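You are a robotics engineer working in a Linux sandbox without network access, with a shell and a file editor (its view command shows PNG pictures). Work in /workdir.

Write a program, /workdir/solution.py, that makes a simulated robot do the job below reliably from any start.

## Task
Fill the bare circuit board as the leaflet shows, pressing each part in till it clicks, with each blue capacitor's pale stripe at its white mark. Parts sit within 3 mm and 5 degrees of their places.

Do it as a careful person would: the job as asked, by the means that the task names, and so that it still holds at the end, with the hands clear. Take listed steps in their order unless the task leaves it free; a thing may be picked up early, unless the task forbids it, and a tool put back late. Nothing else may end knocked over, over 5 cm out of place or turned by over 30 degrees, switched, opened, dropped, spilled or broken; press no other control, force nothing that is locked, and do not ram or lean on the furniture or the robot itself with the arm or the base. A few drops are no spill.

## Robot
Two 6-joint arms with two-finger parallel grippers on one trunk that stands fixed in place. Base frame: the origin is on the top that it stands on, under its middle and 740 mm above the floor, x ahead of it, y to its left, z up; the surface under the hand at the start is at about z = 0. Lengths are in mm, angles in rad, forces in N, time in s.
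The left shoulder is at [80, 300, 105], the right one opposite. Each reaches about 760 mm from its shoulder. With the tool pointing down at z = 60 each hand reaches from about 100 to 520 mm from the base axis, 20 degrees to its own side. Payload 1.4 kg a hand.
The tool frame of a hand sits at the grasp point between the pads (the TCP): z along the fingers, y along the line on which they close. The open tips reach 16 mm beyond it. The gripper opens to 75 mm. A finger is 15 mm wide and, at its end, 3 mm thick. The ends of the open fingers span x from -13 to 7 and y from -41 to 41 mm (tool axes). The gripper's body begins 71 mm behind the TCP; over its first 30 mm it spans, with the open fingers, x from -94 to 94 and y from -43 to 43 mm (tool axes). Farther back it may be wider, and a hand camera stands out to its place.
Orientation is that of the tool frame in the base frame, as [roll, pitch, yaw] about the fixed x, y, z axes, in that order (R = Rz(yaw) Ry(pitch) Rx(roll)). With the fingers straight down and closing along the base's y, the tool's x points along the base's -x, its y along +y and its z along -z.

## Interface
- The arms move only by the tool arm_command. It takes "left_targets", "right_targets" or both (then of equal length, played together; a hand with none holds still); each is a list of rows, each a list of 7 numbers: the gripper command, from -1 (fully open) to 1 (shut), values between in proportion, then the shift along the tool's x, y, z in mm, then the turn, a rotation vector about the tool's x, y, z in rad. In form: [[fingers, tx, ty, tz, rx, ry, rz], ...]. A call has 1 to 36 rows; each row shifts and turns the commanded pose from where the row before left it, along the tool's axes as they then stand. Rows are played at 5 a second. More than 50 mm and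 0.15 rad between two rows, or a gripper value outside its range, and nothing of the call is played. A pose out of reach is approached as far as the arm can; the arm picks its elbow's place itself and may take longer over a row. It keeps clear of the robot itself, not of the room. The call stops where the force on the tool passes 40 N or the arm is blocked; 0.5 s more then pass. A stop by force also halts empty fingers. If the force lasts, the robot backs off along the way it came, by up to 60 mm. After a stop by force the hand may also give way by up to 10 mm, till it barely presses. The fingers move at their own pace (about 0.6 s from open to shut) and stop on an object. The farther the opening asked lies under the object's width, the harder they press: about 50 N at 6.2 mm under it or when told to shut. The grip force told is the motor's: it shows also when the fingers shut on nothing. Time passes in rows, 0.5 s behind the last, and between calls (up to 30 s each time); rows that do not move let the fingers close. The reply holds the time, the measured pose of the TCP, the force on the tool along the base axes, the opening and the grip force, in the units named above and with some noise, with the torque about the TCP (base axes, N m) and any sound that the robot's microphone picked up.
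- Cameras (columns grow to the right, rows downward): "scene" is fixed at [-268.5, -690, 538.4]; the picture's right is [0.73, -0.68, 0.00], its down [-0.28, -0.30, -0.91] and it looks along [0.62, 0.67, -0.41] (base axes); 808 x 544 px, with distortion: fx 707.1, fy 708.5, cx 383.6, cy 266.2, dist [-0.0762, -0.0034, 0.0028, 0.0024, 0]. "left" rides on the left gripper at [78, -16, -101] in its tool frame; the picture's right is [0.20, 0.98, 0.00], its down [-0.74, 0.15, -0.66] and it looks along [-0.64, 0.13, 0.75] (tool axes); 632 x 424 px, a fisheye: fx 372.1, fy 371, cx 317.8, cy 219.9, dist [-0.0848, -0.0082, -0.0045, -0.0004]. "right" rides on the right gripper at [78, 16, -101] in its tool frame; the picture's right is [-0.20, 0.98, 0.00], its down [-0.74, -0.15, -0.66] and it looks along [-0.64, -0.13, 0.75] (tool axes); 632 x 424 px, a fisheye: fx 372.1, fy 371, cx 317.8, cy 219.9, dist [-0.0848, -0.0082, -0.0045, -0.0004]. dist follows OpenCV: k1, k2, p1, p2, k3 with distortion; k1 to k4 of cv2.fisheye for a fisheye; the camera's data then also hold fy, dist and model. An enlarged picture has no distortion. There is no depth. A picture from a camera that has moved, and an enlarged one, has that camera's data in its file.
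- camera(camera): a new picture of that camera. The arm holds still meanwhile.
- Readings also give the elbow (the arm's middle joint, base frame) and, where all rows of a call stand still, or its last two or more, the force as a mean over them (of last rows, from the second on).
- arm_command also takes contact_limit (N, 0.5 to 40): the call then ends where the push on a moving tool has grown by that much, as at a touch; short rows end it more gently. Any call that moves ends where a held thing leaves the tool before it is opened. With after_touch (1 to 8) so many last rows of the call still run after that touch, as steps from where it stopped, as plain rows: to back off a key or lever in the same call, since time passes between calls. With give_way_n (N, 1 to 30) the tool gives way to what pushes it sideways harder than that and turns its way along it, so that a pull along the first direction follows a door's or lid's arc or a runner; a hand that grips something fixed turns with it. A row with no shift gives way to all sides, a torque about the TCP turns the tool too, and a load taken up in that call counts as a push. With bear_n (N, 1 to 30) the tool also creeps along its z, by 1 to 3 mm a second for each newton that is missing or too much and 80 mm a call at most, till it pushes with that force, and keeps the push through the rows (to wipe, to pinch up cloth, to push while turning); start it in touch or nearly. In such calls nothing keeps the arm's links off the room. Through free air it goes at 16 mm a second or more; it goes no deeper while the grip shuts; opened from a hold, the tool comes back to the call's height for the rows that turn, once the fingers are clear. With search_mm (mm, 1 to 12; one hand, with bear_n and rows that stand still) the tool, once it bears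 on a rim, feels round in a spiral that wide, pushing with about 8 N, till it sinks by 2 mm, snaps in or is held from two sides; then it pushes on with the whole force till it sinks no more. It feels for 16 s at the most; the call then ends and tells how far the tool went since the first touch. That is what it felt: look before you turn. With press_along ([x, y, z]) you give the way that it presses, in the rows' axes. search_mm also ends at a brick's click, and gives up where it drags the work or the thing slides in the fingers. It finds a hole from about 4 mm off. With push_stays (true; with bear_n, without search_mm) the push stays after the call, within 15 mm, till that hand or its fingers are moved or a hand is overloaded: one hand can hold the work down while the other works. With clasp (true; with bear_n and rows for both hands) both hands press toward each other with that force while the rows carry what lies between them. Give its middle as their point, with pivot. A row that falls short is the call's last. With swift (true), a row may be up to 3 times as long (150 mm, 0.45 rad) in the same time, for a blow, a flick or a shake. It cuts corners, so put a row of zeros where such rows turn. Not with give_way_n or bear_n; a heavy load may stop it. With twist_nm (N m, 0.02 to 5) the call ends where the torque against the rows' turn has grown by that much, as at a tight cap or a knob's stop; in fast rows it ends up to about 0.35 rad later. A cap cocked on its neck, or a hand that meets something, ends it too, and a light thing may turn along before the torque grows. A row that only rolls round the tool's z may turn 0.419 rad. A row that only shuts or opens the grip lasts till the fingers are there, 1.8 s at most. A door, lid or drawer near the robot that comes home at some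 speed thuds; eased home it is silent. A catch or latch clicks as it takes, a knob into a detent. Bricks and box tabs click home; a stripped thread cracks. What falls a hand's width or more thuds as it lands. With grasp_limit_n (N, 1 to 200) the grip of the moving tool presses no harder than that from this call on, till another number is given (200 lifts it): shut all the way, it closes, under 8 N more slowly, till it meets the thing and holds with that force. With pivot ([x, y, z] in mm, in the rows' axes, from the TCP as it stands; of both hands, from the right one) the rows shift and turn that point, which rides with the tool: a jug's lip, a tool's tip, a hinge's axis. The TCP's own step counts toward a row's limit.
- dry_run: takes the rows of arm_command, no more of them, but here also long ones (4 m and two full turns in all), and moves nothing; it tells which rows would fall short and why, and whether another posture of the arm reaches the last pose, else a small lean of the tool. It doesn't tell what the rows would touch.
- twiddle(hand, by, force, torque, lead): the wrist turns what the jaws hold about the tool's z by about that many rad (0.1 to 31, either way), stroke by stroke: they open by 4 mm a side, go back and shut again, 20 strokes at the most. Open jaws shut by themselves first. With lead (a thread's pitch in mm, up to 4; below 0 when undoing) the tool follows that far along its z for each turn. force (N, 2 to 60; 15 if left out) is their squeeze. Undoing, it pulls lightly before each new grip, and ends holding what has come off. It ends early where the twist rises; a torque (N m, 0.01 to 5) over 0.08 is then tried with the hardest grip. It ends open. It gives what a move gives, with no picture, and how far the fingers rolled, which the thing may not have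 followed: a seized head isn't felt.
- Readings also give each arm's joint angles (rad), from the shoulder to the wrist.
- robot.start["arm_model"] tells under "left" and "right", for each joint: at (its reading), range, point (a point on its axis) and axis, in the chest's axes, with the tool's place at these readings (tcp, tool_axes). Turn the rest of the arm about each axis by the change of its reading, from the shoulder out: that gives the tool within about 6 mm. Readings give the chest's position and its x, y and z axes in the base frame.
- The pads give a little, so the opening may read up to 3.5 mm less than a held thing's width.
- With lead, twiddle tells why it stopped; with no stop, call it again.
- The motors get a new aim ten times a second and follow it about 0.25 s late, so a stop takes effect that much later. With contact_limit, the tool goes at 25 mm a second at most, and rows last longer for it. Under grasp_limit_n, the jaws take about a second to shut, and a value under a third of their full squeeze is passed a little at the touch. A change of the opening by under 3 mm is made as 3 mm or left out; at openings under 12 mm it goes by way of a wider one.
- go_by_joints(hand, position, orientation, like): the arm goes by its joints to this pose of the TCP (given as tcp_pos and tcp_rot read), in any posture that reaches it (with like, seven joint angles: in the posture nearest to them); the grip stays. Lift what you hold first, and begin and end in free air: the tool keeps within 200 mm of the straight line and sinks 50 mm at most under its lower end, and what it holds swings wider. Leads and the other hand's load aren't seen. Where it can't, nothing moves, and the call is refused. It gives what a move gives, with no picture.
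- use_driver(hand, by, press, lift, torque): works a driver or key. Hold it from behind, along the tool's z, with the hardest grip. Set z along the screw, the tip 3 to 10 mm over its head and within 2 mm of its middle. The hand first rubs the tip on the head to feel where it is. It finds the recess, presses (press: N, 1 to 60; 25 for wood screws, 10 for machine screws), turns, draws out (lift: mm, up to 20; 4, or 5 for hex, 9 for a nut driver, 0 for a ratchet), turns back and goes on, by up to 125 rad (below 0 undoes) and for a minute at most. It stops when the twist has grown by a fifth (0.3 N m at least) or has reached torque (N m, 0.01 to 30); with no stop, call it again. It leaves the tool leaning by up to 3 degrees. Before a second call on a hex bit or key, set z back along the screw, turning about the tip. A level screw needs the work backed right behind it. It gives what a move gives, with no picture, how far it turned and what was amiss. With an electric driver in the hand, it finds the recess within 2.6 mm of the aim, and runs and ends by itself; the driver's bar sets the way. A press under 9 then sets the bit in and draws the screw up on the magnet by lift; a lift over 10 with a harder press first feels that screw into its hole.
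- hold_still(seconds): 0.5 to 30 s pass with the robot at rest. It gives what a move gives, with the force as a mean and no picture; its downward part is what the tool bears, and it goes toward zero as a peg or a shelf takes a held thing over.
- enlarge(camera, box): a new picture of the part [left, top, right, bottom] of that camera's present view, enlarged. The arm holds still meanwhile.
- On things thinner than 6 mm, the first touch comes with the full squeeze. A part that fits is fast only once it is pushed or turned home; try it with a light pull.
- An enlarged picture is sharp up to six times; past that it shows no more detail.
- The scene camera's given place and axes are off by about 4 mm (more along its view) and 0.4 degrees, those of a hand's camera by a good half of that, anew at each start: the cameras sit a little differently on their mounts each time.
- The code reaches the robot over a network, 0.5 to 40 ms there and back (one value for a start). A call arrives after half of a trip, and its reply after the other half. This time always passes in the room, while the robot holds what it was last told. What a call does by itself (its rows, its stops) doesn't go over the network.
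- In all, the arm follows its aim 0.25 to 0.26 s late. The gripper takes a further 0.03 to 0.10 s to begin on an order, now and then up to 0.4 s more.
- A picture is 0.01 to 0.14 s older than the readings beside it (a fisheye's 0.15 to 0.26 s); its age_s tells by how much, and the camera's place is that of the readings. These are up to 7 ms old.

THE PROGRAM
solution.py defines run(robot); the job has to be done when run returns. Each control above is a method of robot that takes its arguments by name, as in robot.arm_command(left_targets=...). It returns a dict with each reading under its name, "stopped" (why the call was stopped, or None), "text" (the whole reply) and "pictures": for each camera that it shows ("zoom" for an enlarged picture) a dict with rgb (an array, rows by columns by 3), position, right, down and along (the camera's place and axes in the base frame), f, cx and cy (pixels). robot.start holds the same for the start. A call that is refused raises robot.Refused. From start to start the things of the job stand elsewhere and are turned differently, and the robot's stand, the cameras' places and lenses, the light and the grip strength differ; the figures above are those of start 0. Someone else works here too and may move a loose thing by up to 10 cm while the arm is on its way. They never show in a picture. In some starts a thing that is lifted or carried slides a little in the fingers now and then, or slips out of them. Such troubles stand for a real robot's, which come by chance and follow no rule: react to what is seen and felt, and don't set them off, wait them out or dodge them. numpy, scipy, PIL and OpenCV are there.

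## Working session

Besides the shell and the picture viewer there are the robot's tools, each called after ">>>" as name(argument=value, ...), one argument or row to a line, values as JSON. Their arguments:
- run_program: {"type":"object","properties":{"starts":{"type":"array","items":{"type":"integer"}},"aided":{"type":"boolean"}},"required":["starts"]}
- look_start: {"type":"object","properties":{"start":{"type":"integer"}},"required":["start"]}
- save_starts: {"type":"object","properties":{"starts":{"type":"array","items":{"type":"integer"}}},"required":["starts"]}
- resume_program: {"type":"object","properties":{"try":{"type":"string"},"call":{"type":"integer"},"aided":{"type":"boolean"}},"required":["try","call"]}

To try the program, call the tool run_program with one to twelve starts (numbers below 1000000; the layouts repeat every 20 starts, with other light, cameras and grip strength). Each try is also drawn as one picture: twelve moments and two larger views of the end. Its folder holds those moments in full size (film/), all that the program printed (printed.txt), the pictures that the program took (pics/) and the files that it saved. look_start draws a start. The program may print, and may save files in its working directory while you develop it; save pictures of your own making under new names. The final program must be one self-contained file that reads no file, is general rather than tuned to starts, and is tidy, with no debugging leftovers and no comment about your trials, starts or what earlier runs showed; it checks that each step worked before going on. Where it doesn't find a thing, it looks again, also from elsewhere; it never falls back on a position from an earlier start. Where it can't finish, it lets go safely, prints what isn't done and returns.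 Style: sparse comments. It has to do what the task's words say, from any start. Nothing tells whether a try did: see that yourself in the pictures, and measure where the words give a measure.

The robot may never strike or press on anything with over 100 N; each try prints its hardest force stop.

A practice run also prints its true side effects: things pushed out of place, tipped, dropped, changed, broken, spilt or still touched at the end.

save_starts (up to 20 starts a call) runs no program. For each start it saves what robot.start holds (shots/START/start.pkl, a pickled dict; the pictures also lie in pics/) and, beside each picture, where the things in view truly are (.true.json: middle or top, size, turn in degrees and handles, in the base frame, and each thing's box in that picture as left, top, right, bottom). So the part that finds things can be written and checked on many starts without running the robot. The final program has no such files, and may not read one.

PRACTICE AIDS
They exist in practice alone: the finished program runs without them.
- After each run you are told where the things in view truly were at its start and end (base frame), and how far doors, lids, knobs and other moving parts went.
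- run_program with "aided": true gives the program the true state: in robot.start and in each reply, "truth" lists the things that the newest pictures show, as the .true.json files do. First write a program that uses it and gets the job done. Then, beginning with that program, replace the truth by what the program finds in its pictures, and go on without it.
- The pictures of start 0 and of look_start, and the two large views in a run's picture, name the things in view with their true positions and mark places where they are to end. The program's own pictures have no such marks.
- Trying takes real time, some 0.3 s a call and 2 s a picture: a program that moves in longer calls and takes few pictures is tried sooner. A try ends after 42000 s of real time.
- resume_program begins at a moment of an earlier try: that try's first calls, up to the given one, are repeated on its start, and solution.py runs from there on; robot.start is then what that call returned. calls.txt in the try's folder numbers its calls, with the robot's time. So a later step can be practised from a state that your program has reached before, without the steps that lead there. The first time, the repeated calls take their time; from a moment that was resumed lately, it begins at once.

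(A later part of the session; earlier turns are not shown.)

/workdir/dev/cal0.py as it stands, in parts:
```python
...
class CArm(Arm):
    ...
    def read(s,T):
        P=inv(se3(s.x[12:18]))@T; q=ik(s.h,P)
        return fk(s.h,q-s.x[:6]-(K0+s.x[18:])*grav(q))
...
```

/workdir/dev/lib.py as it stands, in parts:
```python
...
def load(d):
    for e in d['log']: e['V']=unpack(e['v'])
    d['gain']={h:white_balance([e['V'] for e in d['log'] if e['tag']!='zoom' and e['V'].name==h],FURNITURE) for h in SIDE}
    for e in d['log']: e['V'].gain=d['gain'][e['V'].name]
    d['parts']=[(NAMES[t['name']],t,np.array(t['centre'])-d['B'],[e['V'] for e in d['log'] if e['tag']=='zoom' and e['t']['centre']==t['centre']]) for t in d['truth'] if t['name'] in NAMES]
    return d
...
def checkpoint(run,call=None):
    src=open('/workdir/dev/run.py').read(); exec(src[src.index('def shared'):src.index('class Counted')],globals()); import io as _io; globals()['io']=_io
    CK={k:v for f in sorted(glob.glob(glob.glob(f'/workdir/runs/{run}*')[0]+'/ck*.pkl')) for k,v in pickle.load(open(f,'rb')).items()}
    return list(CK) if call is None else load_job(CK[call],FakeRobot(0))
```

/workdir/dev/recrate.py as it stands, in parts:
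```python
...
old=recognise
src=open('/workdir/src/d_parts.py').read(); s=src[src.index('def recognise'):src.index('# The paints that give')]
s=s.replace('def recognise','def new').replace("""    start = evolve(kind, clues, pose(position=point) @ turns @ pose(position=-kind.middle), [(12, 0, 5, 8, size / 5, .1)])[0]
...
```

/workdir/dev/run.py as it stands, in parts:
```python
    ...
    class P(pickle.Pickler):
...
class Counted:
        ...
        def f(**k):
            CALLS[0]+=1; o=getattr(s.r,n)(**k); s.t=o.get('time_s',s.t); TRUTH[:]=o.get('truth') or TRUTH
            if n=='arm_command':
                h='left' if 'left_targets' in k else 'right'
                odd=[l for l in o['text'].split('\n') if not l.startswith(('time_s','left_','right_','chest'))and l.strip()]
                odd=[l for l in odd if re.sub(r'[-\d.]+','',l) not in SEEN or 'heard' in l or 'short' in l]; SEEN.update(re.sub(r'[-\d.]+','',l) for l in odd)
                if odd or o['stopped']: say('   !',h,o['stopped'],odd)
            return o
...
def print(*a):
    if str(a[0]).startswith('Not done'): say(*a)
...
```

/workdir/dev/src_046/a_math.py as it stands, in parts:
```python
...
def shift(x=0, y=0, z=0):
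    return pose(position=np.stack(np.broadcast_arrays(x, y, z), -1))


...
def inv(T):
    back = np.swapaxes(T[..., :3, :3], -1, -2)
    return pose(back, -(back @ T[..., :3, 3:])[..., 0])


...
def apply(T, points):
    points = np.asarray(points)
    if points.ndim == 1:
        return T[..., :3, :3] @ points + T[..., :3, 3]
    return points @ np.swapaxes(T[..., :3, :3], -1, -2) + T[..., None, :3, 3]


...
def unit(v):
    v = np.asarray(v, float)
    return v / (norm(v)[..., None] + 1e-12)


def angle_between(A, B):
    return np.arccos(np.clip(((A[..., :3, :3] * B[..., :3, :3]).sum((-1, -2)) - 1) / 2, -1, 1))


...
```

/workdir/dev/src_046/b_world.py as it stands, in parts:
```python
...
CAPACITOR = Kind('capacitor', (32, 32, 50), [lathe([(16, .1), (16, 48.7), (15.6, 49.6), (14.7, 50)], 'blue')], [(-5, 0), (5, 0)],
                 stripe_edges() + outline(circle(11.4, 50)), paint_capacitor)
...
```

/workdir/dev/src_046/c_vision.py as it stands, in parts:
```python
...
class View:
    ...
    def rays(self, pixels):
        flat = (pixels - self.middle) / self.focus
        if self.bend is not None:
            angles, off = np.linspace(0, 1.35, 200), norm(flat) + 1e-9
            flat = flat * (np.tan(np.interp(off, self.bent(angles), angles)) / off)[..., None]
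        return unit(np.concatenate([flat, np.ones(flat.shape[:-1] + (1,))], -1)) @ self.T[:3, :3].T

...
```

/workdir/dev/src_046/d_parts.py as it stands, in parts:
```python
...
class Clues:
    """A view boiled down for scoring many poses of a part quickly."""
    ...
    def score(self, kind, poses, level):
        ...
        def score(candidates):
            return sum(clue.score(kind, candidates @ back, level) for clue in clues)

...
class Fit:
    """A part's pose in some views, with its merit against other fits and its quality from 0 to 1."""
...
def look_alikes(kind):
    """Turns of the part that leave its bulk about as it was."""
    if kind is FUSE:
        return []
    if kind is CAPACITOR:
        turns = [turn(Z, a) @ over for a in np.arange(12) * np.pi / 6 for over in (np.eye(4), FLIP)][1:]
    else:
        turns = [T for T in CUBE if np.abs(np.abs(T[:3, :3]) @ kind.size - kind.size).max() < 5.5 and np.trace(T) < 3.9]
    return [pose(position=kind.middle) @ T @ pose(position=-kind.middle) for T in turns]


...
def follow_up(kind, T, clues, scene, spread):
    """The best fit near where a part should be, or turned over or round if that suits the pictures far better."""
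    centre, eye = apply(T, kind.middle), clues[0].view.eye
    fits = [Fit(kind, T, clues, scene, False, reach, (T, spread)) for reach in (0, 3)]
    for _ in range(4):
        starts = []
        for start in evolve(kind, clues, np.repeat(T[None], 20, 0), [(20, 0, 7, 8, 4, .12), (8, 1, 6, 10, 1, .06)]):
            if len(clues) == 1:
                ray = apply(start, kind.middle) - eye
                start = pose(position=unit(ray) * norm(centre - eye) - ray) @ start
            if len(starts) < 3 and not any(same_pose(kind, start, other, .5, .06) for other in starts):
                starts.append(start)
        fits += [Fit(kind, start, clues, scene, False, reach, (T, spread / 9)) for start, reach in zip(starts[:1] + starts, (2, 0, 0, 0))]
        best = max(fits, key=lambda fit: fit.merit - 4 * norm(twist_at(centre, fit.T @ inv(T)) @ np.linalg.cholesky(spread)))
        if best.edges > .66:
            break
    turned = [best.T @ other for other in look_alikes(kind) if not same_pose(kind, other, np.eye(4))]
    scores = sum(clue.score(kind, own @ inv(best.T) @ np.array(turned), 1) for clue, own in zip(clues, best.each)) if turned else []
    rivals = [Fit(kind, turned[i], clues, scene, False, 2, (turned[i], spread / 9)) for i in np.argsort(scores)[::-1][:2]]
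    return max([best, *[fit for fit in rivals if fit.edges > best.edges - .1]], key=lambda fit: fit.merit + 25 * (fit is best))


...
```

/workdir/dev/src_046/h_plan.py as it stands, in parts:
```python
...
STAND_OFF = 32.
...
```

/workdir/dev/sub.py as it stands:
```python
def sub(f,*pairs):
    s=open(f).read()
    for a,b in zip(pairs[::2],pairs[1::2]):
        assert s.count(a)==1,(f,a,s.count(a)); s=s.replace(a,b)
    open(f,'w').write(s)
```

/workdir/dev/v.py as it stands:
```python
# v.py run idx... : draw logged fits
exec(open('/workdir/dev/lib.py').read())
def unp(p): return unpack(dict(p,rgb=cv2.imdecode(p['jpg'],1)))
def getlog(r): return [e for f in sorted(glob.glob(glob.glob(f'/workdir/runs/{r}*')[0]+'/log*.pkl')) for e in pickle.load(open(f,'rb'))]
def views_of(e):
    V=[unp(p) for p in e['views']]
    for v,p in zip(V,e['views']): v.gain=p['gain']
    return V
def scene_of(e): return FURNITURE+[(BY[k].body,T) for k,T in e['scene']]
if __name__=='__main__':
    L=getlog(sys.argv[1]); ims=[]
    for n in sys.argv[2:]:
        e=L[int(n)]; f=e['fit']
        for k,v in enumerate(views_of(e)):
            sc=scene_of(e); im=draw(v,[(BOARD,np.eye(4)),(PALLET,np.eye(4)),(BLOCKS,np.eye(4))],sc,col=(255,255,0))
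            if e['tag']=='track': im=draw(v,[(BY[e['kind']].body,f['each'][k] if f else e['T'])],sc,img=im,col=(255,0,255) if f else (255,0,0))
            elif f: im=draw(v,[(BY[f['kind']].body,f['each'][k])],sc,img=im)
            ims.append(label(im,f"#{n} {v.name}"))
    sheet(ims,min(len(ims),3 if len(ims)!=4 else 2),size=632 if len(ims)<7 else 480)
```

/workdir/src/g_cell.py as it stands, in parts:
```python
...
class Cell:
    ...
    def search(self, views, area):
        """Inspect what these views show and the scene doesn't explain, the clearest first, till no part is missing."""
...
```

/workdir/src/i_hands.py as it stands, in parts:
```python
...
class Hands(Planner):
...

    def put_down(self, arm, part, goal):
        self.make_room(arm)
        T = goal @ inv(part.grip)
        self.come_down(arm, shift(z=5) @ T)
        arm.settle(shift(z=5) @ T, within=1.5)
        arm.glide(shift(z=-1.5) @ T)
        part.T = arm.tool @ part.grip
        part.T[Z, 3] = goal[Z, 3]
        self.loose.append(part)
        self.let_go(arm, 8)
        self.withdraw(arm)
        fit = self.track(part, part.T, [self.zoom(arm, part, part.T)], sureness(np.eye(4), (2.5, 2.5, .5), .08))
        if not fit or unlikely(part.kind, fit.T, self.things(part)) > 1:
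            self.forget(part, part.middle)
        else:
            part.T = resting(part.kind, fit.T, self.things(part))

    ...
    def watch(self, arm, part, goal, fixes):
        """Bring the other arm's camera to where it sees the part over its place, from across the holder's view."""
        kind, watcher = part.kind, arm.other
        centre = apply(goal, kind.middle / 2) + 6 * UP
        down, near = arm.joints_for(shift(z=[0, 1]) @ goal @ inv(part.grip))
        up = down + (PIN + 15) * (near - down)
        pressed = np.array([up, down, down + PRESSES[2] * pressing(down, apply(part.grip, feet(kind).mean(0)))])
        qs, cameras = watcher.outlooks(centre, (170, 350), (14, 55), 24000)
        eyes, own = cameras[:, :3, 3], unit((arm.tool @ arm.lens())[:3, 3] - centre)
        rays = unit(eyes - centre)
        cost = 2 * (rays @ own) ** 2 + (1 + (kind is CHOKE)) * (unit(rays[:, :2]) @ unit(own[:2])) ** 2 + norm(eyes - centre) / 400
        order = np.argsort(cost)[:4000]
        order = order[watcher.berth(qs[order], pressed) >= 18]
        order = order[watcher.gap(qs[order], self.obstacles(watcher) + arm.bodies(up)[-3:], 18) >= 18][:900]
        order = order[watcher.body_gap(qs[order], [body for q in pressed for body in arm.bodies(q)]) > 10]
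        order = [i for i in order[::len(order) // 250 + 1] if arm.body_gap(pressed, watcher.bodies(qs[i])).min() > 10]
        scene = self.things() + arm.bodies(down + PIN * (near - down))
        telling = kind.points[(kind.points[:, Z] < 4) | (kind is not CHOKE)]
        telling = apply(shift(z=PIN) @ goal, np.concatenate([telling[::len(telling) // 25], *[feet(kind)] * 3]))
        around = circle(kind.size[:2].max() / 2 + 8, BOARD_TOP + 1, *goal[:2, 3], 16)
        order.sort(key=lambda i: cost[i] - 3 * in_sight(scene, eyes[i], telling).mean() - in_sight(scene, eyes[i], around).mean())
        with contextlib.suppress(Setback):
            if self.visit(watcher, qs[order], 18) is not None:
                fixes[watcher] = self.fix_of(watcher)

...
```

>>> run_program(
  starts=[218,220,221,223,225,226],
  aided=true,
)

```text
start 218: the program ran to its end; ended at 1858 s after 1025 calls; force stops 0; side effects: none; picture: runs/046_start218/film.png
truly, at the start (base frame, mm): cartridge fuse middle [194.0, -310.0, 5.0], turned -124.0 degrees; white header middle [308.0, -143.0, 20.0], turned 175.0 degrees; film capacitor middle [444.0, 152.0, 21.0], turned -49.0 degrees; film capacitor middle [330.0, -267.0, 21.0], turned 76.0 degrees; power relay middle [274.0, 51.0, 28.0], turned -153.0 degrees; cement resistor middle [546.0, -43.0, 20.0], turned -8.0 degrees; cement resistor middle [219.0, 2.0, 20.0], turned 97.0 degrees; finned rectifier middle [298.0, -43.0, 23.0], turned 178.0 degrees; ring choke middle [164.0, -35.0, 10.0], turned -131.0 degrees; electrolytic capacitor middle [521.0, 149.0, 31.0], turned -25.0 degrees; electrolytic capacitor middle [537.0, -3.0, 31.0], turned -88.0 degrees; electrolytic capacitor middle [529.0, -209.0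, 31.0], turned -70.0 degrees; electrolytic capacitor middle [465.0, -390.0, 23.0], turned -117.0 degrees; bare board middle [403.0, -70.0, 38.0], turned -90.0 degrees; board kit pallet middle [493.0, -70.0, 20.0], turned -90.0 degrees; leaflet middle [664.0, -70.0, 148.0], turned -90.0 degrees
truly, at the end (base frame, mm): cartridge fuse middle [357.0, -81.0, 42.0], turned 90.0 degrees; white header middle [357.0, 8.0, 37.0], turned 90.0 degrees; red header middle [357.0, -154.0, 37.0], turned 90.0 degrees; film capacitor middle [399.0, -88.0, 41.0], turned 90.0 degrees; film capacitor middle [399.0, -48.0, 41.0], turned 90.0 degrees; power relay middle [400.0, -2.0, 41.0], turned -90.0 degrees; cement resistor middle [357.0, -44.0, 43.0], turned 90.0 degrees; cement resistor middle [357.0, -20.0, 43.0], turned 90.0 degrees; finned rectifier middle [359.0, -126.0, 47.0], turned -90.0 degrees; ring choke middle [399.0, -134.0, 49.0], turned -90.0 degrees; electrolytic capacitor middle [445.0, -133.0, 56.0], turned -90.0 degrees; electrolytic capacitor middle [444.0, -91.0, 56.0], turned -90.0 degrees; electrolytic capacitor middle [444.0, -49.0, 56.0], turned -90.0 degrees; electrolytic capacitor middle [444.0, -7.0, 56.0], turned -90.0 degrees; bare board middle [403.0, -70.0, 38.0], turned -90.0 degrees; board kit pallet middle [493.0, -70.0, 20.0], turned -90.0 degrees
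14 seated 1025 calls 236 s cpu

start 220: the program ran to its end; ended at 1744 s after 912 calls; force stops 0; side effects: none; picture: runs/046_start220/film.png
truly, at the start (base frame, mm): cartridge fuse middle [470.0, -222.0, 20.0], turned 106.0 degrees; white header middle [179.0, 164.0, 20.0], turned -83.0 degrees; red header middle [153.0, -103.0, 9.0], turned -90.0 degrees; film capacitor middle [316.0, 172.0, 21.0], turned 111.0 degrees; film capacitor middle [314.0, -300.0, 21.0], turned -101.0 degrees; power relay middle [214.0, 109.0, 29.0], turned 132.0 degrees; cement resistor middle [211.0, -85.0, 20.0], turned 135.0 degrees; cement resistor middle [140.0, 126.0, 5.0], turned 166.0 degrees; finned rectifier middle [263.0, 37.0, 23.0], turned -13.0 degrees; ring choke middle [462.0, -33.0, 25.0], turned -112.0 degrees; electrolytic capacitor middle [408.0, 144.0, 31.0], turned 47.0 degrees; electrolytic capacitor middle [474.0, 65.0, 31.0], turned 9.0 degrees; electrolytic capacitor middle [472.0, -164.0, 31.0], turned -116.0 degrees; electrolytic capacitor middle [465.0, -339.0, 31.0], turned -137.0 degrees; bare board middle [353.0, -70.0, 38.0], turned -90.0 degrees; board kit pallet middle [443.0, -70.0, 20.0], turned -90.0 degrees
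truly, at the end (base frame, mm): cartridge fuse middle [307.0, -83.0, 42.0], turned 90.0 degrees; white header middle [307.0, 8.0, 37.0], turned 90.0 degrees; red header middle [306.0, -154.0, 37.0], turned 90.0 degrees; film capacitor middle [349.0, -88.0, 41.0], turned 90.0 degrees; film capacitor middle [349.0, -49.0, 41.0], turned -90.0 degrees; power relay middle [349.0, -2.0, 41.0], turned -90.0 degrees; cement resistor middle [307.0, -21.0, 43.0], turned 90.0 degrees; cement resistor middle [307.0, -44.0, 43.0], turned 90.0 degrees; finned rectifier middle [308.0, -126.0, 47.0], turned -90.0 degrees; ring choke middle [349.0, -134.0, 49.0], turned -90.0 degrees; electrolytic capacitor middle [394.0, -50.0, 56.0], turned -90.0 degrees; electrolytic capacitor middle [393.0, -134.0, 56.0], turned -90.0 degrees; electrolytic capacitor middle [393.0, -92.0, 56.0], turned -90.0 degrees; electrolytic capacitor middle [394.0, -8.0, 56.0], turned -90.0 degrees; bare board middle [353.0, -70.0, 38.0], turned -90.0 degrees; leaflet middle [614.0, -70.0, 148.0], turned -90.0 degrees
14 seated 912 calls 229 s cpu

start 221: the program ran to its end; ended at 1971 s after 1038 calls; force stops 0; side effects: none; picture: runs/046_start221/film.png
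truly, at the start (base frame, mm): cartridge fuse middle [188.0, -53.0, 20.0], turned -143.0 degrees; red header middle [297.0, 52.0, 20.0], turned -162.0 degrees; film capacitor middle [395.0, 202.0, 21.0], turned 65.0 degrees; film capacitor middle [271.0, -387.0, 13.0], turned -9.0 degrees; power relay middle [222.0, -134.0, 28.0], turned -91.0 degrees; cement resistor middle [365.0, 169.0, 20.0], turned -153.0 degrees; cement resistor middle [399.0, 239.0, 12.0], turned 5.0 degrees; finned rectifier middle [232.0, -189.0, 24.0], turned -17.0 degrees; ring choke middle [236.0, 14.0, 25.0], turned -71.0 degrees; electrolytic capacitor middle [438.0, 160.0, 45.0], turned -90.0 degrees; electrolytic capacitor middle [466.0, 36.0, 31.0], turned 104.0 degrees; electrolytic capacitor middle [438.0, -230.0, 45.0], turned -90.0 degrees; electrolytic capacitor middle [473.0, -325.0, 31.0], turned -2.0 degrees; bare board middle [353.0, -70.0, 38.0], turned -90.0 degrees; board kit pallet middle [443.0, -70.0, 20.0], turned -90.0 degrees; leaflet middle [614.0, -70.0, 148.0], turned -90.0 degrees
truly, at the end (base frame, mm): cartridge fuse middle [307.0, -83.0, 42.0], turned -90.0 degrees; white header middle [307.0, 8.0, 37.0], turned 90.0 degrees; red header middle [307.0, -154.0, 37.0], turned -90.0 degrees; film capacitor middle [349.0, -88.0, 41.0], turned 90.0 degrees; film capacitor middle [349.0, -48.0, 41.0], turned 90.0 degrees; power relay middle [349.0, -2.0, 41.0], turned -90.0 degrees; cement resistor middle [307.0, -44.0, 43.0], turned -90.0 degrees; cement resistor middle [307.0, -20.0, 43.0], turned 90.0 degrees; finned rectifier middle [309.0, -126.0, 47.0], turned -90.0 degrees; ring choke middle [349.0, -134.0, 49.0], turned 90.0 degrees; electrolytic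 capacitor middle [395.0, -7.0, 56.0], turned -90.0 degrees; electrolytic capacitor middle [394.0, -134.0, 56.0], turned -90.0 degrees; electrolytic capacitor middle [395.0, -49.0, 56.0], turned -90.0 degrees; electrolytic capacitor middle [394.0, -91.0, 56.0], turned -90.0 degrees; bare board middle [353.0, -70.0, 38.0], turned -90.0 degrees; leaflet middle [614.0, -70.0, 148.0], turned -90.0 degrees
14 seated 1038 calls 305 s cpu

start 223: the program ran to its end; ended at 2037 s after 1057 calls; force stops 0; side effects: none; picture: runs/046_start223/film.png
truly, at the start (base frame, mm): cartridge fuse middle [250.0, -303.0, 20.0], turned 29.0 degrees; white header middle [405.0, 199.0, 22.0], turned 84.0 degrees; red header middle [345.0, 144.0, 20.0], turned 107.0 degrees; film capacitor middle [378.0, 110.0, 21.0], turned -97.0 degrees; film capacitor middle [427.0, -257.0, 21.0], turned -56.0 degrees; power relay middle [401.0, 300.0, 14.0], turned -16.0 degrees; cement resistor middle [553.0, 275.0, 20.0], turned 172.0 degrees; cement resistor middle [588.0, 211.0, 20.0], turned 103.0 degrees; finned rectifier middle [506.0, -41.0, 23.0], turned 136.0 degrees; ring choke middle [471.0, -313.0, 25.0], turned -58.0 degrees; electrolytic capacitor middle [443.0, 125.0, 31.0], turned -169.0 degrees; electrolytic capacitor middle [501.0, 29.0, 31.0], turned 87.0 degrees; electrolytic capacitor middle [447.0, -197.0, 31.0], turned 48.0 degrees; electrolytic capacitor middle [575.0, -274.0, 31.0], turned 94.0 degrees; bare board middle [403.0, -20.0, 38.0], turned -90.0 degrees; board kit pallet middle [493.0, -20.0, 20.0], turned -90.0 degrees
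truly, at the end (base frame, mm): cartridge fuse middle [357.0, -31.0, 42.0], turned 90.0 degrees; white header middle [357.0, 58.0, 37.0], turned 89.0 degrees; red header middle [357.0, -104.0, 37.0], turned -90.0 degrees; film capacitor middle [399.0, -38.0, 41.0], turned -90.0 degrees; film capacitor middle [399.0, 2.0, 41.0], turned -90.0 degrees; power relay middle [399.0, 48.0, 41.0], turned -90.0 degrees; cement resistor middle [357.0, 31.0, 43.0], turned -90.0 degrees; cement resistor middle [357.0, 6.0, 43.0], turned -90.0 degrees; finned rectifier middle [358.0, -76.0, 47.0], turned -90.0 degrees; ring choke middle [399.0, -84.0, 49.0], turned -91.0 degrees; electrolytic capacitor middle [443.0, -41.0, 56.0], turned -90.0 degrees; electrolytic capacitor middle [444.0, -83.0, 56.0], turned -90.0 degrees; electrolytic capacitor middle [445.0, 43.0, 56.0], turned -90.0 degrees; electrolytic capacitor middle [444.0, 1.0, 56.0], turned -90.0 degrees; bare board middle [403.0, -20.0, 38.0], turned -90.0 degrees; board kit pallet middle [493.0, -20.0, 20.0], turned -90.0 degrees
14 seated 1057 calls 374 s cpu

start 225: the program ran to its end; ended at 1832 s after 973 calls; force stops 0; side effects: none; picture: runs/046_start225/film.png
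truly, at the start (base frame, mm): cartridge fuse middle [486.0, -225.0, 20.0], turned -123.0 degrees; white header middle [192.0, 131.0, 20.0], turned 174.0 degrees; red header middle [300.0, 2.0, 20.0], turned -58.0 degrees; film capacitor middle [288.0, 132.0, 21.0], turned -164.0 degrees; film capacitor middle [321.0, -391.0, 21.0], turned -167.0 degrees; power relay middle [254.0, 63.0, 28.0], turned 23.0 degrees; cement resistor middle [373.0, 106.0, 20.0], turned -155.0 degrees; cement resistor middle [207.0, -72.0, 20.0], turned -144.0 degrees; finned rectifier middle [237.0, -162.0, 23.0], turned 42.0 degrees; ring choke middle [270.0, -353.0, 27.0], turned 171.0 degrees; electrolytic capacitor middle [426.0, 67.0, 30.0], turned 99.0 degrees; electrolytic capacitor middle [382.0, 4.0, 30.0], turned -6.0 degrees; electrolytic capacitor middle [376.0, -347.0, 30.0], turned 41.0 degrees; electrolytic capacitor middle [456.0, -391.0, 31.0], turned -50.0 degrees; bare board middle [353.0, -120.0, 38.0], turned -90.0 degrees; board kit pallet middle [443.0, -120.0, 20.0], turned -90.0 degrees
truly, at the end (base frame, mm): cartridge fuse middle [307.0, -131.0, 42.0], turned 90.0 degrees; white header middle [308.0, -42.0, 37.0], turned 90.0 degrees; red header middle [307.0, -204.0, 37.0], turned -91.0 degrees; film capacitor middle [349.0, -98.0, 41.0], turned 90.0 degrees; film capacitor middle [349.0, -138.0, 41.0], turned 90.0 degrees; power relay middle [350.0, -52.0, 41.0], turned -90.0 degrees; cement resistor middle [307.0, -94.0, 43.0], turned 90.0 degrees; cement resistor middle [307.0, -70.0, 43.0], turned 90.0 degrees; finned rectifier middle [309.0, -176.0, 47.0], turned -90.0 degrees; ring choke middle [349.0, -184.0, 49.0], turned 90.0 degrees;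 electrolytic capacitor middle [395.0, -183.0, 56.0], turned -90.0 degrees; electrolytic capacitor middle [394.0, -99.0, 56.0], turned -90.0 degrees; electrolytic capacitor middle [394.0, -141.0, 56.0], turned -90.0 degrees; electrolytic capacitor middle [394.0, -57.0, 56.0], turned -90.0 degrees; bare board middle [353.0, -120.0, 38.0], turned -90.0 degrees; leaflet middle [614.0, -120.0, 148.0], turned -90.0 degrees
14 seated 973 calls 238 s cpu

start 226: the program ran to its end; ended at 1942 s after 1054 calls; force stops 0; side effects: none; picture: runs/046_start226/film.png
truly, at the start (base frame, mm): cartridge fuse middle [468.0, -18.0, 20.0], turned -68.0 degrees; white header middle [446.0, 118.0, 20.0], turned 22.0 degrees; red header middle [318.0, -200.0, 20.0], turned 17.0 degrees; film capacitor middle [296.0, 255.0, 21.0], turned -18.0 degrees; film capacitor middle [382.0, -168.0, 21.0], turned 136.0 degrees; power relay middle [407.0, 182.0, 28.0], turned -84.0 degrees; cement resistor middle [150.0, -77.0, 7.0], turned 157.0 degrees; cement resistor middle [194.0, -29.0, 20.0], turned 97.0 degrees; finned rectifier middle [225.0, 110.0, 23.0], turned -103.0 degrees; ring choke middle [453.0, -268.0, 24.0], turned -113.0 degrees; electrolytic capacitor middle [380.0, 280.0, 31.0], turned 140.0 degrees; electrolytic capacitor middle [486.0, 173.0, 31.0], turned -21.0 degrees; electrolytic capacitor middle [439.0, -169.0, 30.0], turned -74.0 degrees; electrolytic capacitor middle [410.0, -251.0, 31.0], turned 2.0 degrees; bare board middle [353.0, 30.0, 38.0], turned -90.0 degrees; board kit pallet middle [443.0, 30.0, 20.0], turned -90.0 degrees
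truly, at the end (base frame, mm): cartridge fuse middle [307.0, 18.0, 42.0], turned 90.0 degrees; white header middle [307.0, 108.0, 37.0], turned -90.0 degrees; red header middle [307.0, -54.0, 37.0], turned 90.0 degrees; film capacitor middle [349.0, 12.0, 41.0], turned 90.0 degrees; film capacitor middle [349.0, 51.0, 41.0], turned 90.0 degrees; power relay middle [349.0, 98.0, 41.0], turned -90.0 degrees; cement resistor middle [307.0, 56.0, 43.0], turned 90.0 degrees; cement resistor middle [307.0, 79.0, 43.0], turned -90.0 degrees; finned rectifier middle [309.0, -26.0, 47.0], turned -90.0 degrees; ring choke middle [349.0, -34.0, 49.0], turned -90.0 degrees; electrolytic capacitor middle [394.0, 51.0, 56.0], turned -90.0 degrees; electrolytic capacitor middle [395.0, -33.0, 56.0], turned -90.0 degrees; electrolytic capacitor middle [394.0, 93.0, 56.0], turned -90.0 degrees; electrolytic capacitor middle [394.0, 9.0, 56.0], turned -90.0 degrees; bare board middle [353.0, 30.0, 38.0], turned -90.0 degrees; leaflet middle [614.0, 30.0, 148.0], turned -90.0 degrees
14 seated 1054 calls 255 s cpu
```

```bash
cd /workdir && python dev/sum.py 046 | grep -a "^046\|\[" | cut -c1-380
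```

```text
046_start218
046_start220
  352 film capacitor: pick hand inse..p4.2 [393 the left arm has no free way] snap4
   [397 the left arm has no free way] pick hand inse..p4.3 snap4
046_start221
  548 resistor: pick inse..p5.3..s.s.^^ [644 the resistor has shifted in the fingers] hand put_ pick hand inse..p4.8 snap4
046_start223
046_start225
  577 rectifier: pick hand inse.. [625 the left arm has no free way] snap4
  804 capacitor: pick hand <818 heard: thud', 'stopped in row > [818 the right arm stopped: stopped in row 17 (right hand): the held thing ] find2 pick hand inse.s.s.^^. snap4
046_start226
  484 resistor: pick hand [496 the resistor has shifted in the fingers] hand inse..p4.5 snap4
  751 capacitor: pick hand inse..^^.s. [819 the capacitor has shifted in the fingers] inse. [833 the capacitor has shifted in the fingers] inse.s.p4.6 snap4
```

```bash
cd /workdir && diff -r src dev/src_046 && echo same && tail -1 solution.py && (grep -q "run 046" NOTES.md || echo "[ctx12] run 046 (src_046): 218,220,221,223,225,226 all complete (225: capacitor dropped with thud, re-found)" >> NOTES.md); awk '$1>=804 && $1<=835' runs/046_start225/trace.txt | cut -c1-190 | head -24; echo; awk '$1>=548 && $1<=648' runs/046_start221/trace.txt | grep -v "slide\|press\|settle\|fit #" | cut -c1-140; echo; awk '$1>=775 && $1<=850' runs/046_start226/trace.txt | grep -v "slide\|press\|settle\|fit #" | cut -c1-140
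```

```text
same
LIMIT=0; RESUME=None
804 plan capacitor 0 rl 3.0 1s
804  pick t=1562
806    fit #118 e0.59 c0.85 [ 0.3 -0.3 -0.1 -0.2 -1.1  0.1]
811    settle 1.3->0.6 in 4
814    settle 1.1->0.5 in 2
815    width right 0.0 30.0
817    fit #119 e0.70 c0.61 [ 0.6  1.   0.1 -0.1 -0.8  0.4]
817 plan capacitor 0.7 rl 2.2 0s
817  hand_over t=1580
818    ! right stopped in row 17 (right hand): the held thing left the tool; the commanded pose is now the measured one ['heard: thud', 'stopped in row 17 (right hand): the held thing left t
818 SETBACK the right arm stopped: stopped in row 17 (right hand): the held thing left the tool; the commanded pose is now the measured one
818  recover t=1584
819    width left 40.0 40.1
820    width right 0.0 0.0
820  find_again t=1587
822    reset right False [ -7.1  -6.5  11.8 -14.8   6.2   7.1]
831  inspect #120 [-76. 208.  31.] capacitor q0.93 lead128 n3
831 plan capacitor 0 lr 1.4 2s
831  pick t=1606
835    reset left False [ 7.1 -8.3 -0.2 -1.3 -3.7  1.2]

548 plan resistor 0 l 2.6 3s
548  pick t=1061
558    width left 0.0 13.0
560 plan resistor 0.7 l 2.0 1s
560  insert t=1082
564    sight #73 left [-0.9 -0.1  1.2 -0.2 -0.1  0. ] [-0.9 -0.1  1.1]
566    sight #74 right [-0.  -0.4 -0.1 -0.1 -0.1  0. ] [-0.  -0.3 -0.1]
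569   peck [2.8 1.2 8.8] [2.8 1.2 8.9] [-0.5 -0.3 -0.2]  2 T(-43.0 27.0 52.0) tilt 1
572   peck [-0.1 -0.7  6.4] [-0.1 -0.7  6.4] [ 0.4  0.5 -0.4]  2 T(-46.0 25.0 50.0) tilt 0
576   probe [-0.2 -0.8  5.3] [-0.2 -0.8  5.2] [ 0.4  0.8 -0. ] IN 2 T(-46.0 25.0 49.0) tilt 0
586    sight #78 right [ 0.3 -0.5 -0.2  0.  -0.1 -0.1] [ 0.3 -0.4 -0.1]
588   peck [-0.1 -0.8  5.3] [ 0.  -0.8  5.2] [ 0.5 -0.5  1.1] IN 2 T(-46.0 25.0 49.0) tilt 1
589    width left 19.0 19.0
590    width left 0.0 13.1
602    sight #80 right [-0.2 -0.7 -0.3 -0.   0.1 -0.1] [-0.2 -0.6 -0.2]
604   peck [-0.2  0.4  6.4] [-0.2  0.4  6.4] [ 0.3 -3.3  0. ]  2 T(-47.0 26.0 50.0) tilt 4
616   peck [-0.1  0.5  5.9] [-0.1  0.5  5.9] [ 0.1 -0.6  0.6]  2 T(-46.0 27.0 49.0) tilt 1
629   peck [-0.1  0.3  5.8] [-0.1  0.3  5.8] [-0.1 -0.4 -0.2]  2 T(-47.0 27.0 49.0) tilt 1
636   lift [-0.   0.4  5.8] [-0.1  0.4  5.8] [ 0.2 -0.5 -0.7]  2 T(-46.0 26.0 49.0) tilt 1
644   lift [0.  0.1 7.5] [-0.   0.1  7.5] [-0.1 -0.3 -0.5]  2 T(-47.0 26.0 51.0) tilt 1
644 SETBACK the resistor has shifted in the fingers
644  recover t=1201
645    width right 37.0 37.0
646    width left 0.0 13.0
648 plan resistor 0.7 lr>put 3.4 8s
648  hand_over t=1207

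777    width left 0.0 31.0
778    width right 39.1 39.0
782 plan capacitor 0.7 l 0.2 1s
782  insert t=1532
785    sight #112 left [-0.3  0.1  0.3  0.   0.  -0.1] [-0.3  0.1  0.3]
787    sight #113 right [-0.2 -0.2 -0.4  0.  -0.  -0.1] [-0.2 -0.1 -0.3]
790   peck [1.9 2.4 8.3] [1.9 2.6 8.3] [ 0.6 -0.1  0.9]  2 T(43.0 -19.0 64.0) tilt 0
793   peck [-1.  -1.1  6.1] [-1.2  0.9  6. ] [-0.8  0.6 11.6]  2 T(40.0 -21.0 61.0) tilt 1
800   lift [-1.  -1.2  6.5] [-1.3  0.9  6.4] [-0.8  0.7 12.3]  2 T(40.0 -21.0 62.0) tilt 1
804   lift [-0.9 -1.3  8.7] [-1.1  0.8  8.6] [-0.5  0.8 12.3]  2 T(40.0 -21.0 64.0) tilt 1
807   peck [-0.3 -1.   5.7] [-0.3 -1.1  5.7] [ 0.   0.1 -0.5]  2 T(41.0 -22.0 61.0) tilt 0
819   peck [2.9 3.7 5.7] [-3.5 -5.7  5.7] [  0.    0.1 -69. ]  2 T(41.0 -22.0 61.0) tilt 1
819 SETBACK the capacitor has shifted in the fingers
819  recover t=1580
820    width right 39.1 39.0
821    width left 0.0 31.0
823 plan capacitor 0.7 l 0.3 1s
823  insert t=1586
828    sight #121 left [-0.1 -0.5 -0.1 -0.   0.1 -0.1] [-0.1 -0.5 -0.1]
830    sight #122 right [-0.3 -0.3  0.4  0.2  0.   0. ] [-0.3 -0.3  0.4]
833   peck [ 3.4 -1.7  5.8] [-1.4  6.8  5.9] [ 0.6 -0.4 58.7]  2 T(42.0 23.0 61.0) tilt 0
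833 SETBACK the capacitor has shifted in the fingers
833  recover t=1608
834    width right 39.1 39.0
835    width left 0.0 31.0
838 plan capacitor 0.7 l 0.1 1s
838  insert t=1616
843    sight #125 left [-0.1 -0.  -0.2  0.1  0.1 -0.1] [-0.1 -0.  -0.2]
845    sight #126 right [-0.3 -0.  -0.5 -0.   0.  -0.1] [-0.3 -0.  -0.5]
848   peck [0.3 2.3 5.9] [0.3 2.4 5.9] [0.1 0.3 0.4]  2 T(42.0 -18.0 61.0) tilt 0
```

```bash
cd /workdir && awk '$1>=775 && $1<=850' runs/046_start226/trace.txt | grep "fit #" | cut -c1-130; python dev/v.py 046_start226 115 119 123
```

```text
780    fit #111 e0.60 c0.17 [ 0.  -0.7 -0.5 -0.2 -0.1  0.2]
790    fit #114 e0.58 c0.18 [ 0.5  0.6  0.5  0.7 -0.2  0.4] [ 0.5  0.6  0.5  0.7 -0.2  0.4]
793    fit #115 e0.54 c0.20 [-0.2 -0.3  0.1 -0.6  0.7 11.4] [-0.1 -0.3  0.1 -0.6  0.7 11.5]
800    fit #116 e0.53 c0.19 [-0.  -0.  -0.  -0.   0.1  0.7] [ 0.  -0.1 -0.  -0.   0.1  0.7]
804    fit #117 e0.55 c0.18 [-0.  -0.  -0.   0.1  0.1  0.7] [ 0.  -0.1  0.   0.1  0.1  0.7]
807    fit #118 e0.56 c0.19 [-0.1  0.  -0.  -0.   0.1 -0.6] [ 0.  -0.  -0.  -0.   0.1 -0.6]
819    fit #119 e0.56 c0.15 [ -0.   -0.    0.   -0.1   0.1 -69. ] [  0.   -0.1   0.1  -0.1   0.1 -69. ]
823    fit #120 e0.57 c0.19 [-0.3 -0.2 -0.6  0.2 -0.3  0.1]
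833    fit #123 e0.61 c0.21 [-0.1  0.7  0.6  0.4 -0.5 58.3] [-0.1  0.7  0.6  0.4 -0.5 58.3]
838    fit #124 e0.61 c0.36 [ 0.2 -0.8 -0.6 -0.5  0.1 -0.6]
848    fit #127 e0.54 c0.23 [ 0.1  0.1  0.3 -0.1  0.1 -0. ] [ 0.1  0.1  0.3 -0.1  0.1 -0. ]
```

View /workdir/a.png

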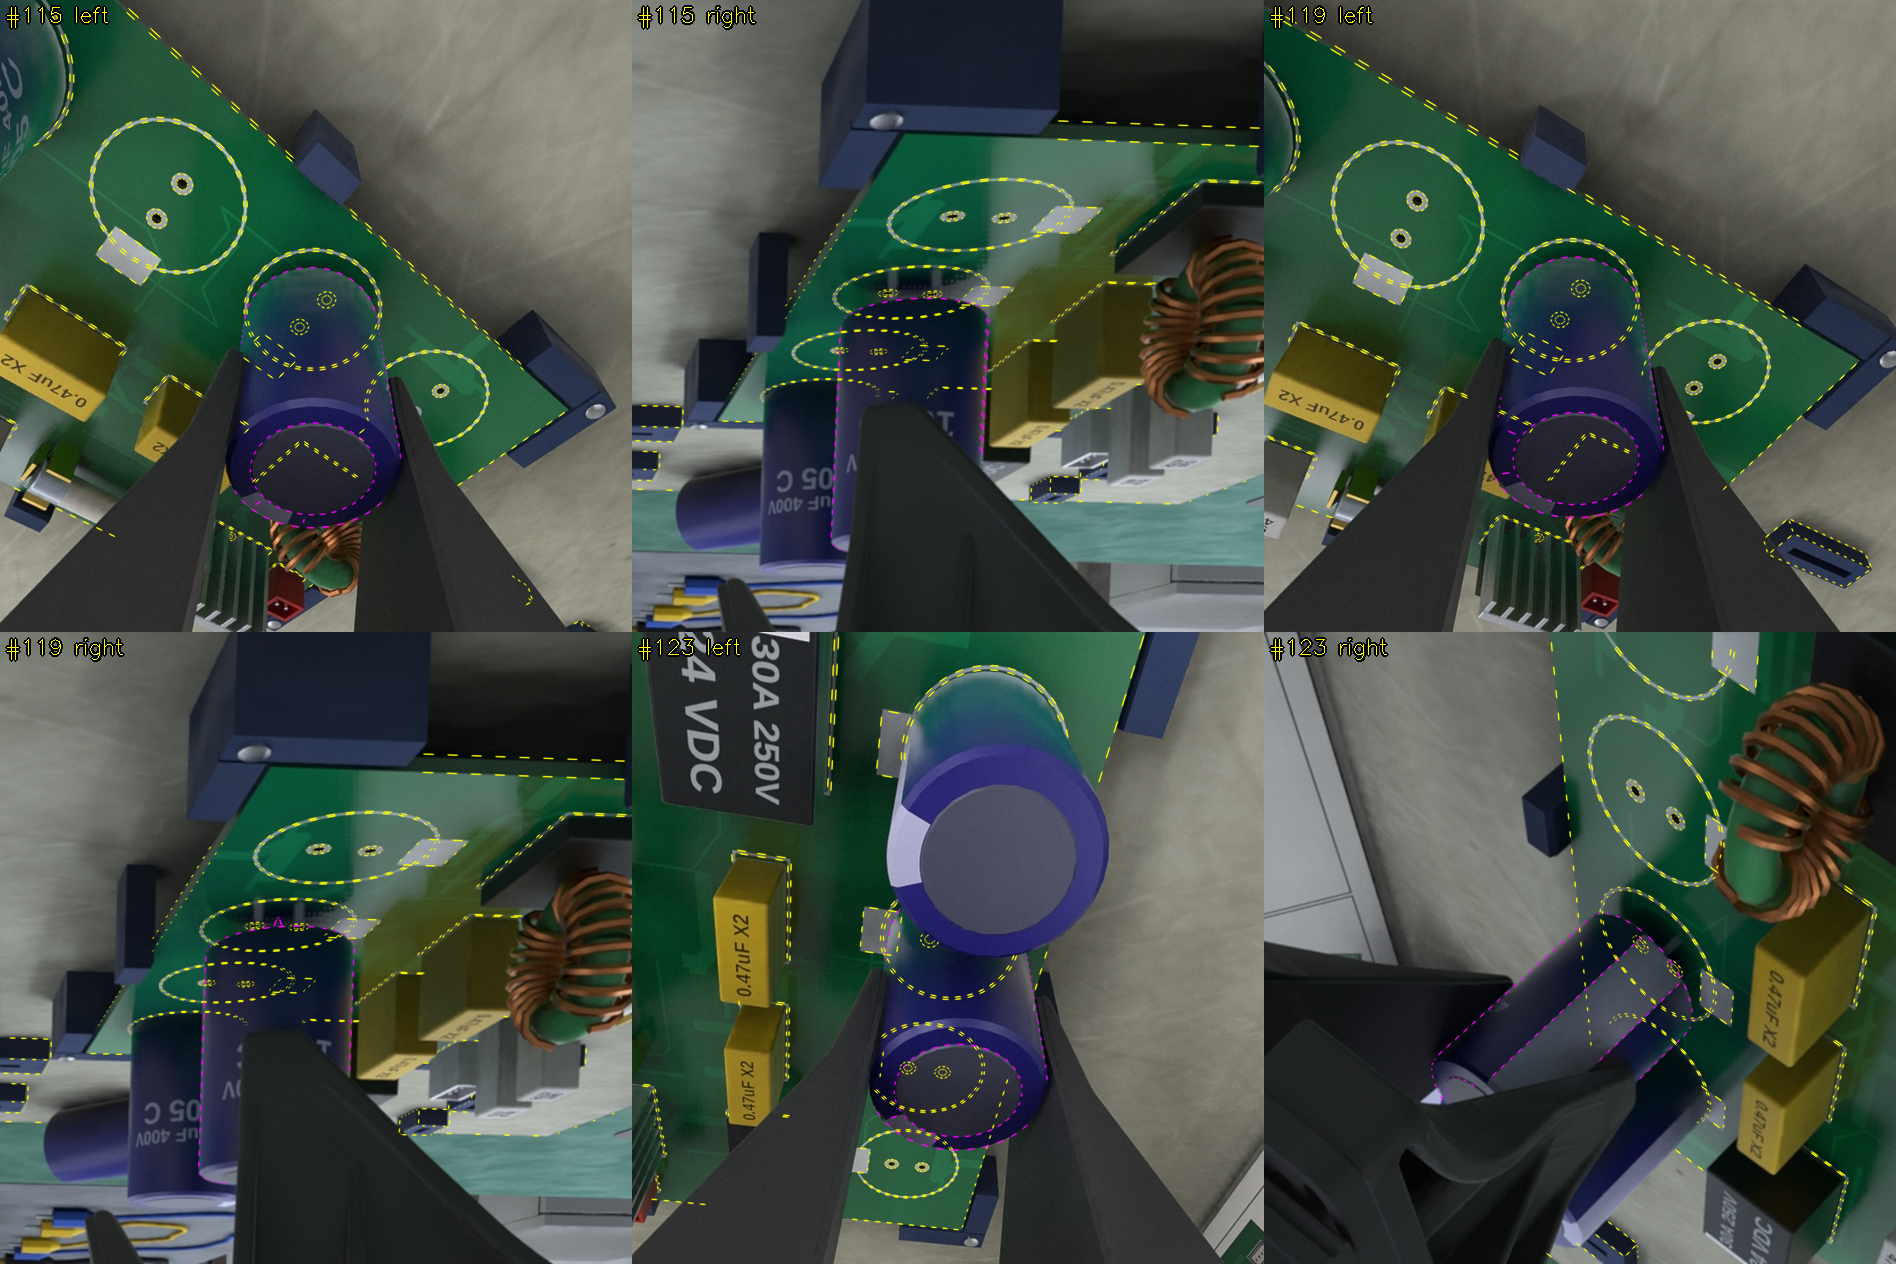

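```bash
cd /workdir && cat > dev/rivals.py <<'E'
__name__='x'; exec(open('/workdir/dev/v.py').read())
np.set_printoptions(precision=1,suppress=True,linewidth=200)
for run in sys.argv[1:]:
    L=getlog(run); out=[]
    for n,e in enumerate(L):
        if e['tag']!='track' or e['kind']!='capacitor' or not e['fit']: continue
        kind=CAPACITOR; sc=scene_of(e); T=e['T']; clues=[Clues(v,sc,apply(T,kind.middle)) for v in views_of(e)]
        best=max((Fit(kind,T,clues,sc,False,r,(T,e['spread'])) for r in (0,3)),key=lambda f:f.merit)
        turned=[best.T@o for o in look_alikes(kind)]
        scores=sum(c.score(kind,own@inv(best.T)@np.array(turned),1) for c,own in zip(clues,best.each))
        R=[Fit(kind,turned[i],clues,sc,False,2,(turned[i],e['spread']/9)) for i in np.argsort(scores)[::-1][:3]]
        R=[f for f in R if angle_between(f.T,best.T)>.25]
        if not R: continue
        r=max(R,key=lambda f:f.merit); face=max(-unit(c.view.eye-apply(T,kind.middle))@T[:3,X] for c in clues)
        out.append(f'#{n}/{len(clues)}:{r.merit-best.merit:.0f}({np.degrees(angle_between(r.T,best.T)):.0f},f{face:.1f})' if r.merit-best.merit>-5 else '')
    print(run,len(out),' '.join(filter(None,out)),flush=True)
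E
(timeout 500 python dev/rivals.py 046_start226 046_start221 046_start218 & timeout 500 python dev/rivals.py 046_start225 046_start223 046_start220; wait)
```

```text
046_start225 32 #121/1:1(28,f-0.5) #122/1:-3(25,f-0.5)
046_start226 43 #115/2:10(28,f-0.3) #116/2:-1(71,f-0.1) #117/2:8(63,f-0.1) #118/2:3(16,f-0.3) #119/2:34(68,f-0.3) #120/1:24(57,f0.1) #123/2:154(57,f0.4) #128/2:-1(35,f-0.1)
046_start223 29 #136/1:-1(30,f0.0) #137/1:1(60,f-0.0) #138/2:5(178,f-0.0)
046_start221 23 #149/1:6(145,f-0.3) #153/2:4(31,f-0.3)
046_start220 25 
046_start218 37 #125/2:10(20,f-0.3) #126/2:5(20,f-0.3) #127/2:0(19,f-0.3) #128/2:4(19,f-0.3) #130/2:2(20,f-0.3) #131/2:12(20,f-0.3) #132/2:1(20,f-0.3) #136/1:10(30,f-0.4) #137/1:3(33,f-0.3)
```

```bash
cd /workdir && python - <<'E'
exec(open('dev/sub.py').read())
sub('src/d_parts.py',"    return max([best, *[fit for fit in rivals if fit.edges > best.edges - .1]], key=lambda fit: fit.merit + 25 * (fit is best))",
"    head_start = 45 if kind is CAPACITOR else 25\n    return max([best, *[fit for fit in rivals if fit.edges > best.edges - .1]], key=lambda fit: fit.merit + head_start * (fit is best))")
sub('src/i_hands.py',"        order = np.argsort(cost)[:4000]\n","        if kind is CAPACITOR:\n            # One of the two cameras should face the stripe.\n            cost += 1.5 * np.clip(np.minimum(rays[:, X], own[X]) + .4, 0, .6)\n        order = np.argsort(cost)[:4000]\n")
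import glob,re,collections
W=collections.Counter()
for f in sorted(glob.glob('runs/0[34]*/trace.txt')):
    if f<'runs/035': continue
    kind=w=act=fit=None
    for l in open(f):
        p=l.split()
        if len(p)<2: continue
        if p[1]=='plan': kind=p[2]
        if p[1] in('pick','hand_over','insert','put_down'): act=p[1]
        if p[1]=='width' and p[3]=='0.0' and float(p[4])>3:
            w=(act,p[4])
            if kind=='capacitor': W[act,round(float(p[4])*2)/2]+=1
        if p[1]=='fit': fit=l.strip()[:70]
        if 'SETBACK' in l and 'held thing' in l: print(f[5:17],p[0],kind,'during',act,'gripped at',w,re.search(r'row \d+',l)[0],'|',fit)
print(sorted(W.items()))
E
```

```text
035_start110 722 choke during hand_over gripped at ('pick', '32.5') row 24 | 721    fit #108 e0.65 c0.49 [-0.4  0.1 -1.5 -1.1  1.5  0.1]
037_start138 906 capacitor during hand_over gripped at ('pick', '30.4') row 8 | 905    fit #132 e0.56 c0.71 [ 0.3  0.3 -0.2  0.2  0.1  0.4]
040_start165 534 resistor during hand_over gripped at ('pick', '13.0') row 25 | 533    fit #76 e0.71 c0.57 [ 0.8 -0.3  1.  -1.7  1.2 -1.4]
042_start184 521 resistor during hand_over gripped at ('pick', '12.9') row 23 | 520    fit #76 e0.70 c0.53 [ 0.7 -0.7 -0.4 -0.4 -1.7 -0.7]
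043_start219 1004 capacitor during pick gripped at ('pick', '30.2') row 6 | 995    fit #135 e0.54 c0.48 [ 2.6  0.6  0.1  0.8 -0.2  0.1]
045_start215 1177 capacitor during hand_over gripped at ('pick', '30.4') row 4 | 1176    fit #155 e0.64 c0.68 [ 1.8  0.8 -0.  -1.8 -3.2  0.9]
045_start217 956 capacitor during pick gripped at ('pick', '30.1') row 7 | 950    fit #137 e0.55 c0.82 [ 0.8 -0.1 -0.8 -0.7 -0.6 -0.2]
045_start218 1204 capacitor during pick gripped at ('pick', '30.0') row 7 | 1193    fit #171 e0.70 c0.79 [ 0.1  0.2 -0.5 -0.  -0.  -0. ]
045_start218 1387 capacitor during pick gripped at ('pick', '31.0') row 6 | 1379    fit #197 e0.71 c0.86 [ 0.3  0.1 -0.  -0.2 -0.1  0.1]
045_start218 1416 capacitor during pick gripped at ('pick', '31.0') row 6 | 1409    fit #199 e0.62 c0.75 [-0.1  0.4 -0.8  0.2  0.1 -0.3]
046_start225 818 capacitor during hand_over gripped at ('pick', '30.0') row 17 | 817    fit #119 e0.70 c0.61 [ 0.6  1.   0.1 -0.1 -0.8  0.4]
[(('hand_over', 30.0), 67), (('hand_over', 30.5), 6), (('hand_over', 31.0), 98), (('hand_over', 31.5), 1), (('insert', 31.0), 3), (('pick', 30.0), 111), (('pick', 30.5), 22), (('pick', 31.0), 70), (('pick', 31.5), 1), (('pick', 32.0), 1)]
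```

```bash
cd /workdir && cat > /tmp/p.py <<'E'
__name__='x'; exec(open('/workdir/dev/v.py').read())
np.set_printoptions(precision=1,suppress=True,linewidth=200)
drops={'043_start219':[135],'045_start215':[154],'045_start217':[137],'045_start218':[171,197,199],'046_start225':[118]}
for run,bad in drops.items():
    L=getlog(run); ck=sorted(glob.glob(f'/workdir/runs/{run}/ck*.pkl')); job=checkpoint(run,max(pickle.load(open(ck[0],'rb'))))
    lens={a.name:a.lens() for a in job.arms}; out=[]
    for n,e in enumerate(L):
        if e['tag']!='track' or e['kind']!='capacitor' or len(e['views'])!=1 or abs(e['spread'][2,2]-1)>1e-6: continue
        v=e['views'][0]; P=inv(v['T']@inv(lens[v['name']])@shift(z=STAND_OFF))@e['T']
        a,d=P[:3,3],P[:3,Z]; s=-a[X]/d[X]; out.append(('*' if n in bad else '')+f"{16-(a+s*d)[Z]:.0f}/{s:.0f}/{np.degrees(np.arcsin(d[Z])):.0f}")
    print(run,' '.join(out))
E
python /tmp/p.py; awk '$1>=1198 && $1<=1216 || $1>=1384&&$1<=1420' runs/045_start218/trace.txt | grep -v MEM | cut -c1-130 | head -40
```

```text
043_start219 3/24/-1 *8/7/30 4/11/30 1/16/14 -3/15/0 1/15/-0
045_start215 -13/16/-75 1/33/-0 1/4/15 *2/6/15 1/16/-15
045_start217 8/22/-0 2/22/16 7/19/15 *5/10/15 7/10/15
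045_start218 4/27/-0 1/17/15 4/6/15 5/42/-15 4/14/1 0/27/15 6/24/-1 5/25/0 5/24/0 4/28/1 6/26/-0 7/25/-0 7/24/-0 5/26/-0 *9/26/0 5/26/0 7/24/-0 4/26/0 5/23/0 3/24/-1 7/26/-0 5/24/0 6/26/-0 *4/23/-0 *6/25/-0 7/23/-0 8/26/0 5/24/0 9/23/-0 6/25/0 6/27/-0 8/26/0 8/23/0 7/24/-0
046_start225 7/25/-0 0/21/16 *4/9/0 5/31/-1 9/17/0
1202    settle 0.7->1.1 in 4
1203    width left 0.0 30.0
1204    ! left stopped in row 7 (left hand): the held thing left the tool; the commanded pose is now the measured one ['stopped in
1204 SETBACK the left arm stopped: stopped in row 7 (left hand): the held thing left the tool; the commanded pose is now the measu
1204  recover t=2492
1205    width right 39.0 39.0
1206    width left 0.0 0.0
1206  find_again t=2495
1208    reset left False [ -5.4 -12.3   2.4  -7.    1.9  -0.5]
1385    settle 0.8->0.8 in 2
1386    width right 0.0 31.0
1387    ! right stopped in row 6 (right hand): the held thing left the tool; the commanded pose is now the measured one ['stopped 
1387 SETBACK the right arm stopped: stopped in row 6 (right hand): the held thing left the tool; the commanded pose is now the mea
1387  recover t=3073
1388    width left 39.0 39.0
1389    width right 0.0 0.0
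1389  find_again t=3076
1391    reset right False [ 2.9  9.1 -5.1 -0.1  1.2 -8.5]
1404    reset left False [  4.9 -10.2   6.5  -3.7   3.7   4. ]
1405  inspect #198 [-165.    0.   31.] capacitor q0.98 lead179 n4
1405 plan capacitor 0 None 39s
1405 plan capacitor 0.7 None 54s
1405 plan capacitor 1.4 None 64s
1405 SETBACK there is no way to handle the capacitor
1405  recover t=3104
1406    width left 39.0 39.0
1407    width right 0.0 0.0
1407  set_aside t=3137
1407  pick t=3137
1409    fit #199 e0.62 c0.75 [-0.1  0.4 -0.8  0.2  0.1 -0.3]
1412    settle 1.3->0.5 in 2
1414    settle 1.1->0.3 in 1
1415    width left 0.0 31.0
1416    ! left stopped in row 6 (left hand): the held thing left the tool; the commanded pose is now the measured one []
1416 SETBACK the left arm stopped: stopped in row 6 (left hand): the held thing left the tool; the commanded pose is now the measu
1416  recover t=3152
1417    width right 0.0 0.0
1418    width left 0.0 0.0
1418  find_again t=3155
1420    reset left False [-3.   9.9 -6.4  5.5  3.6  6.3]
```

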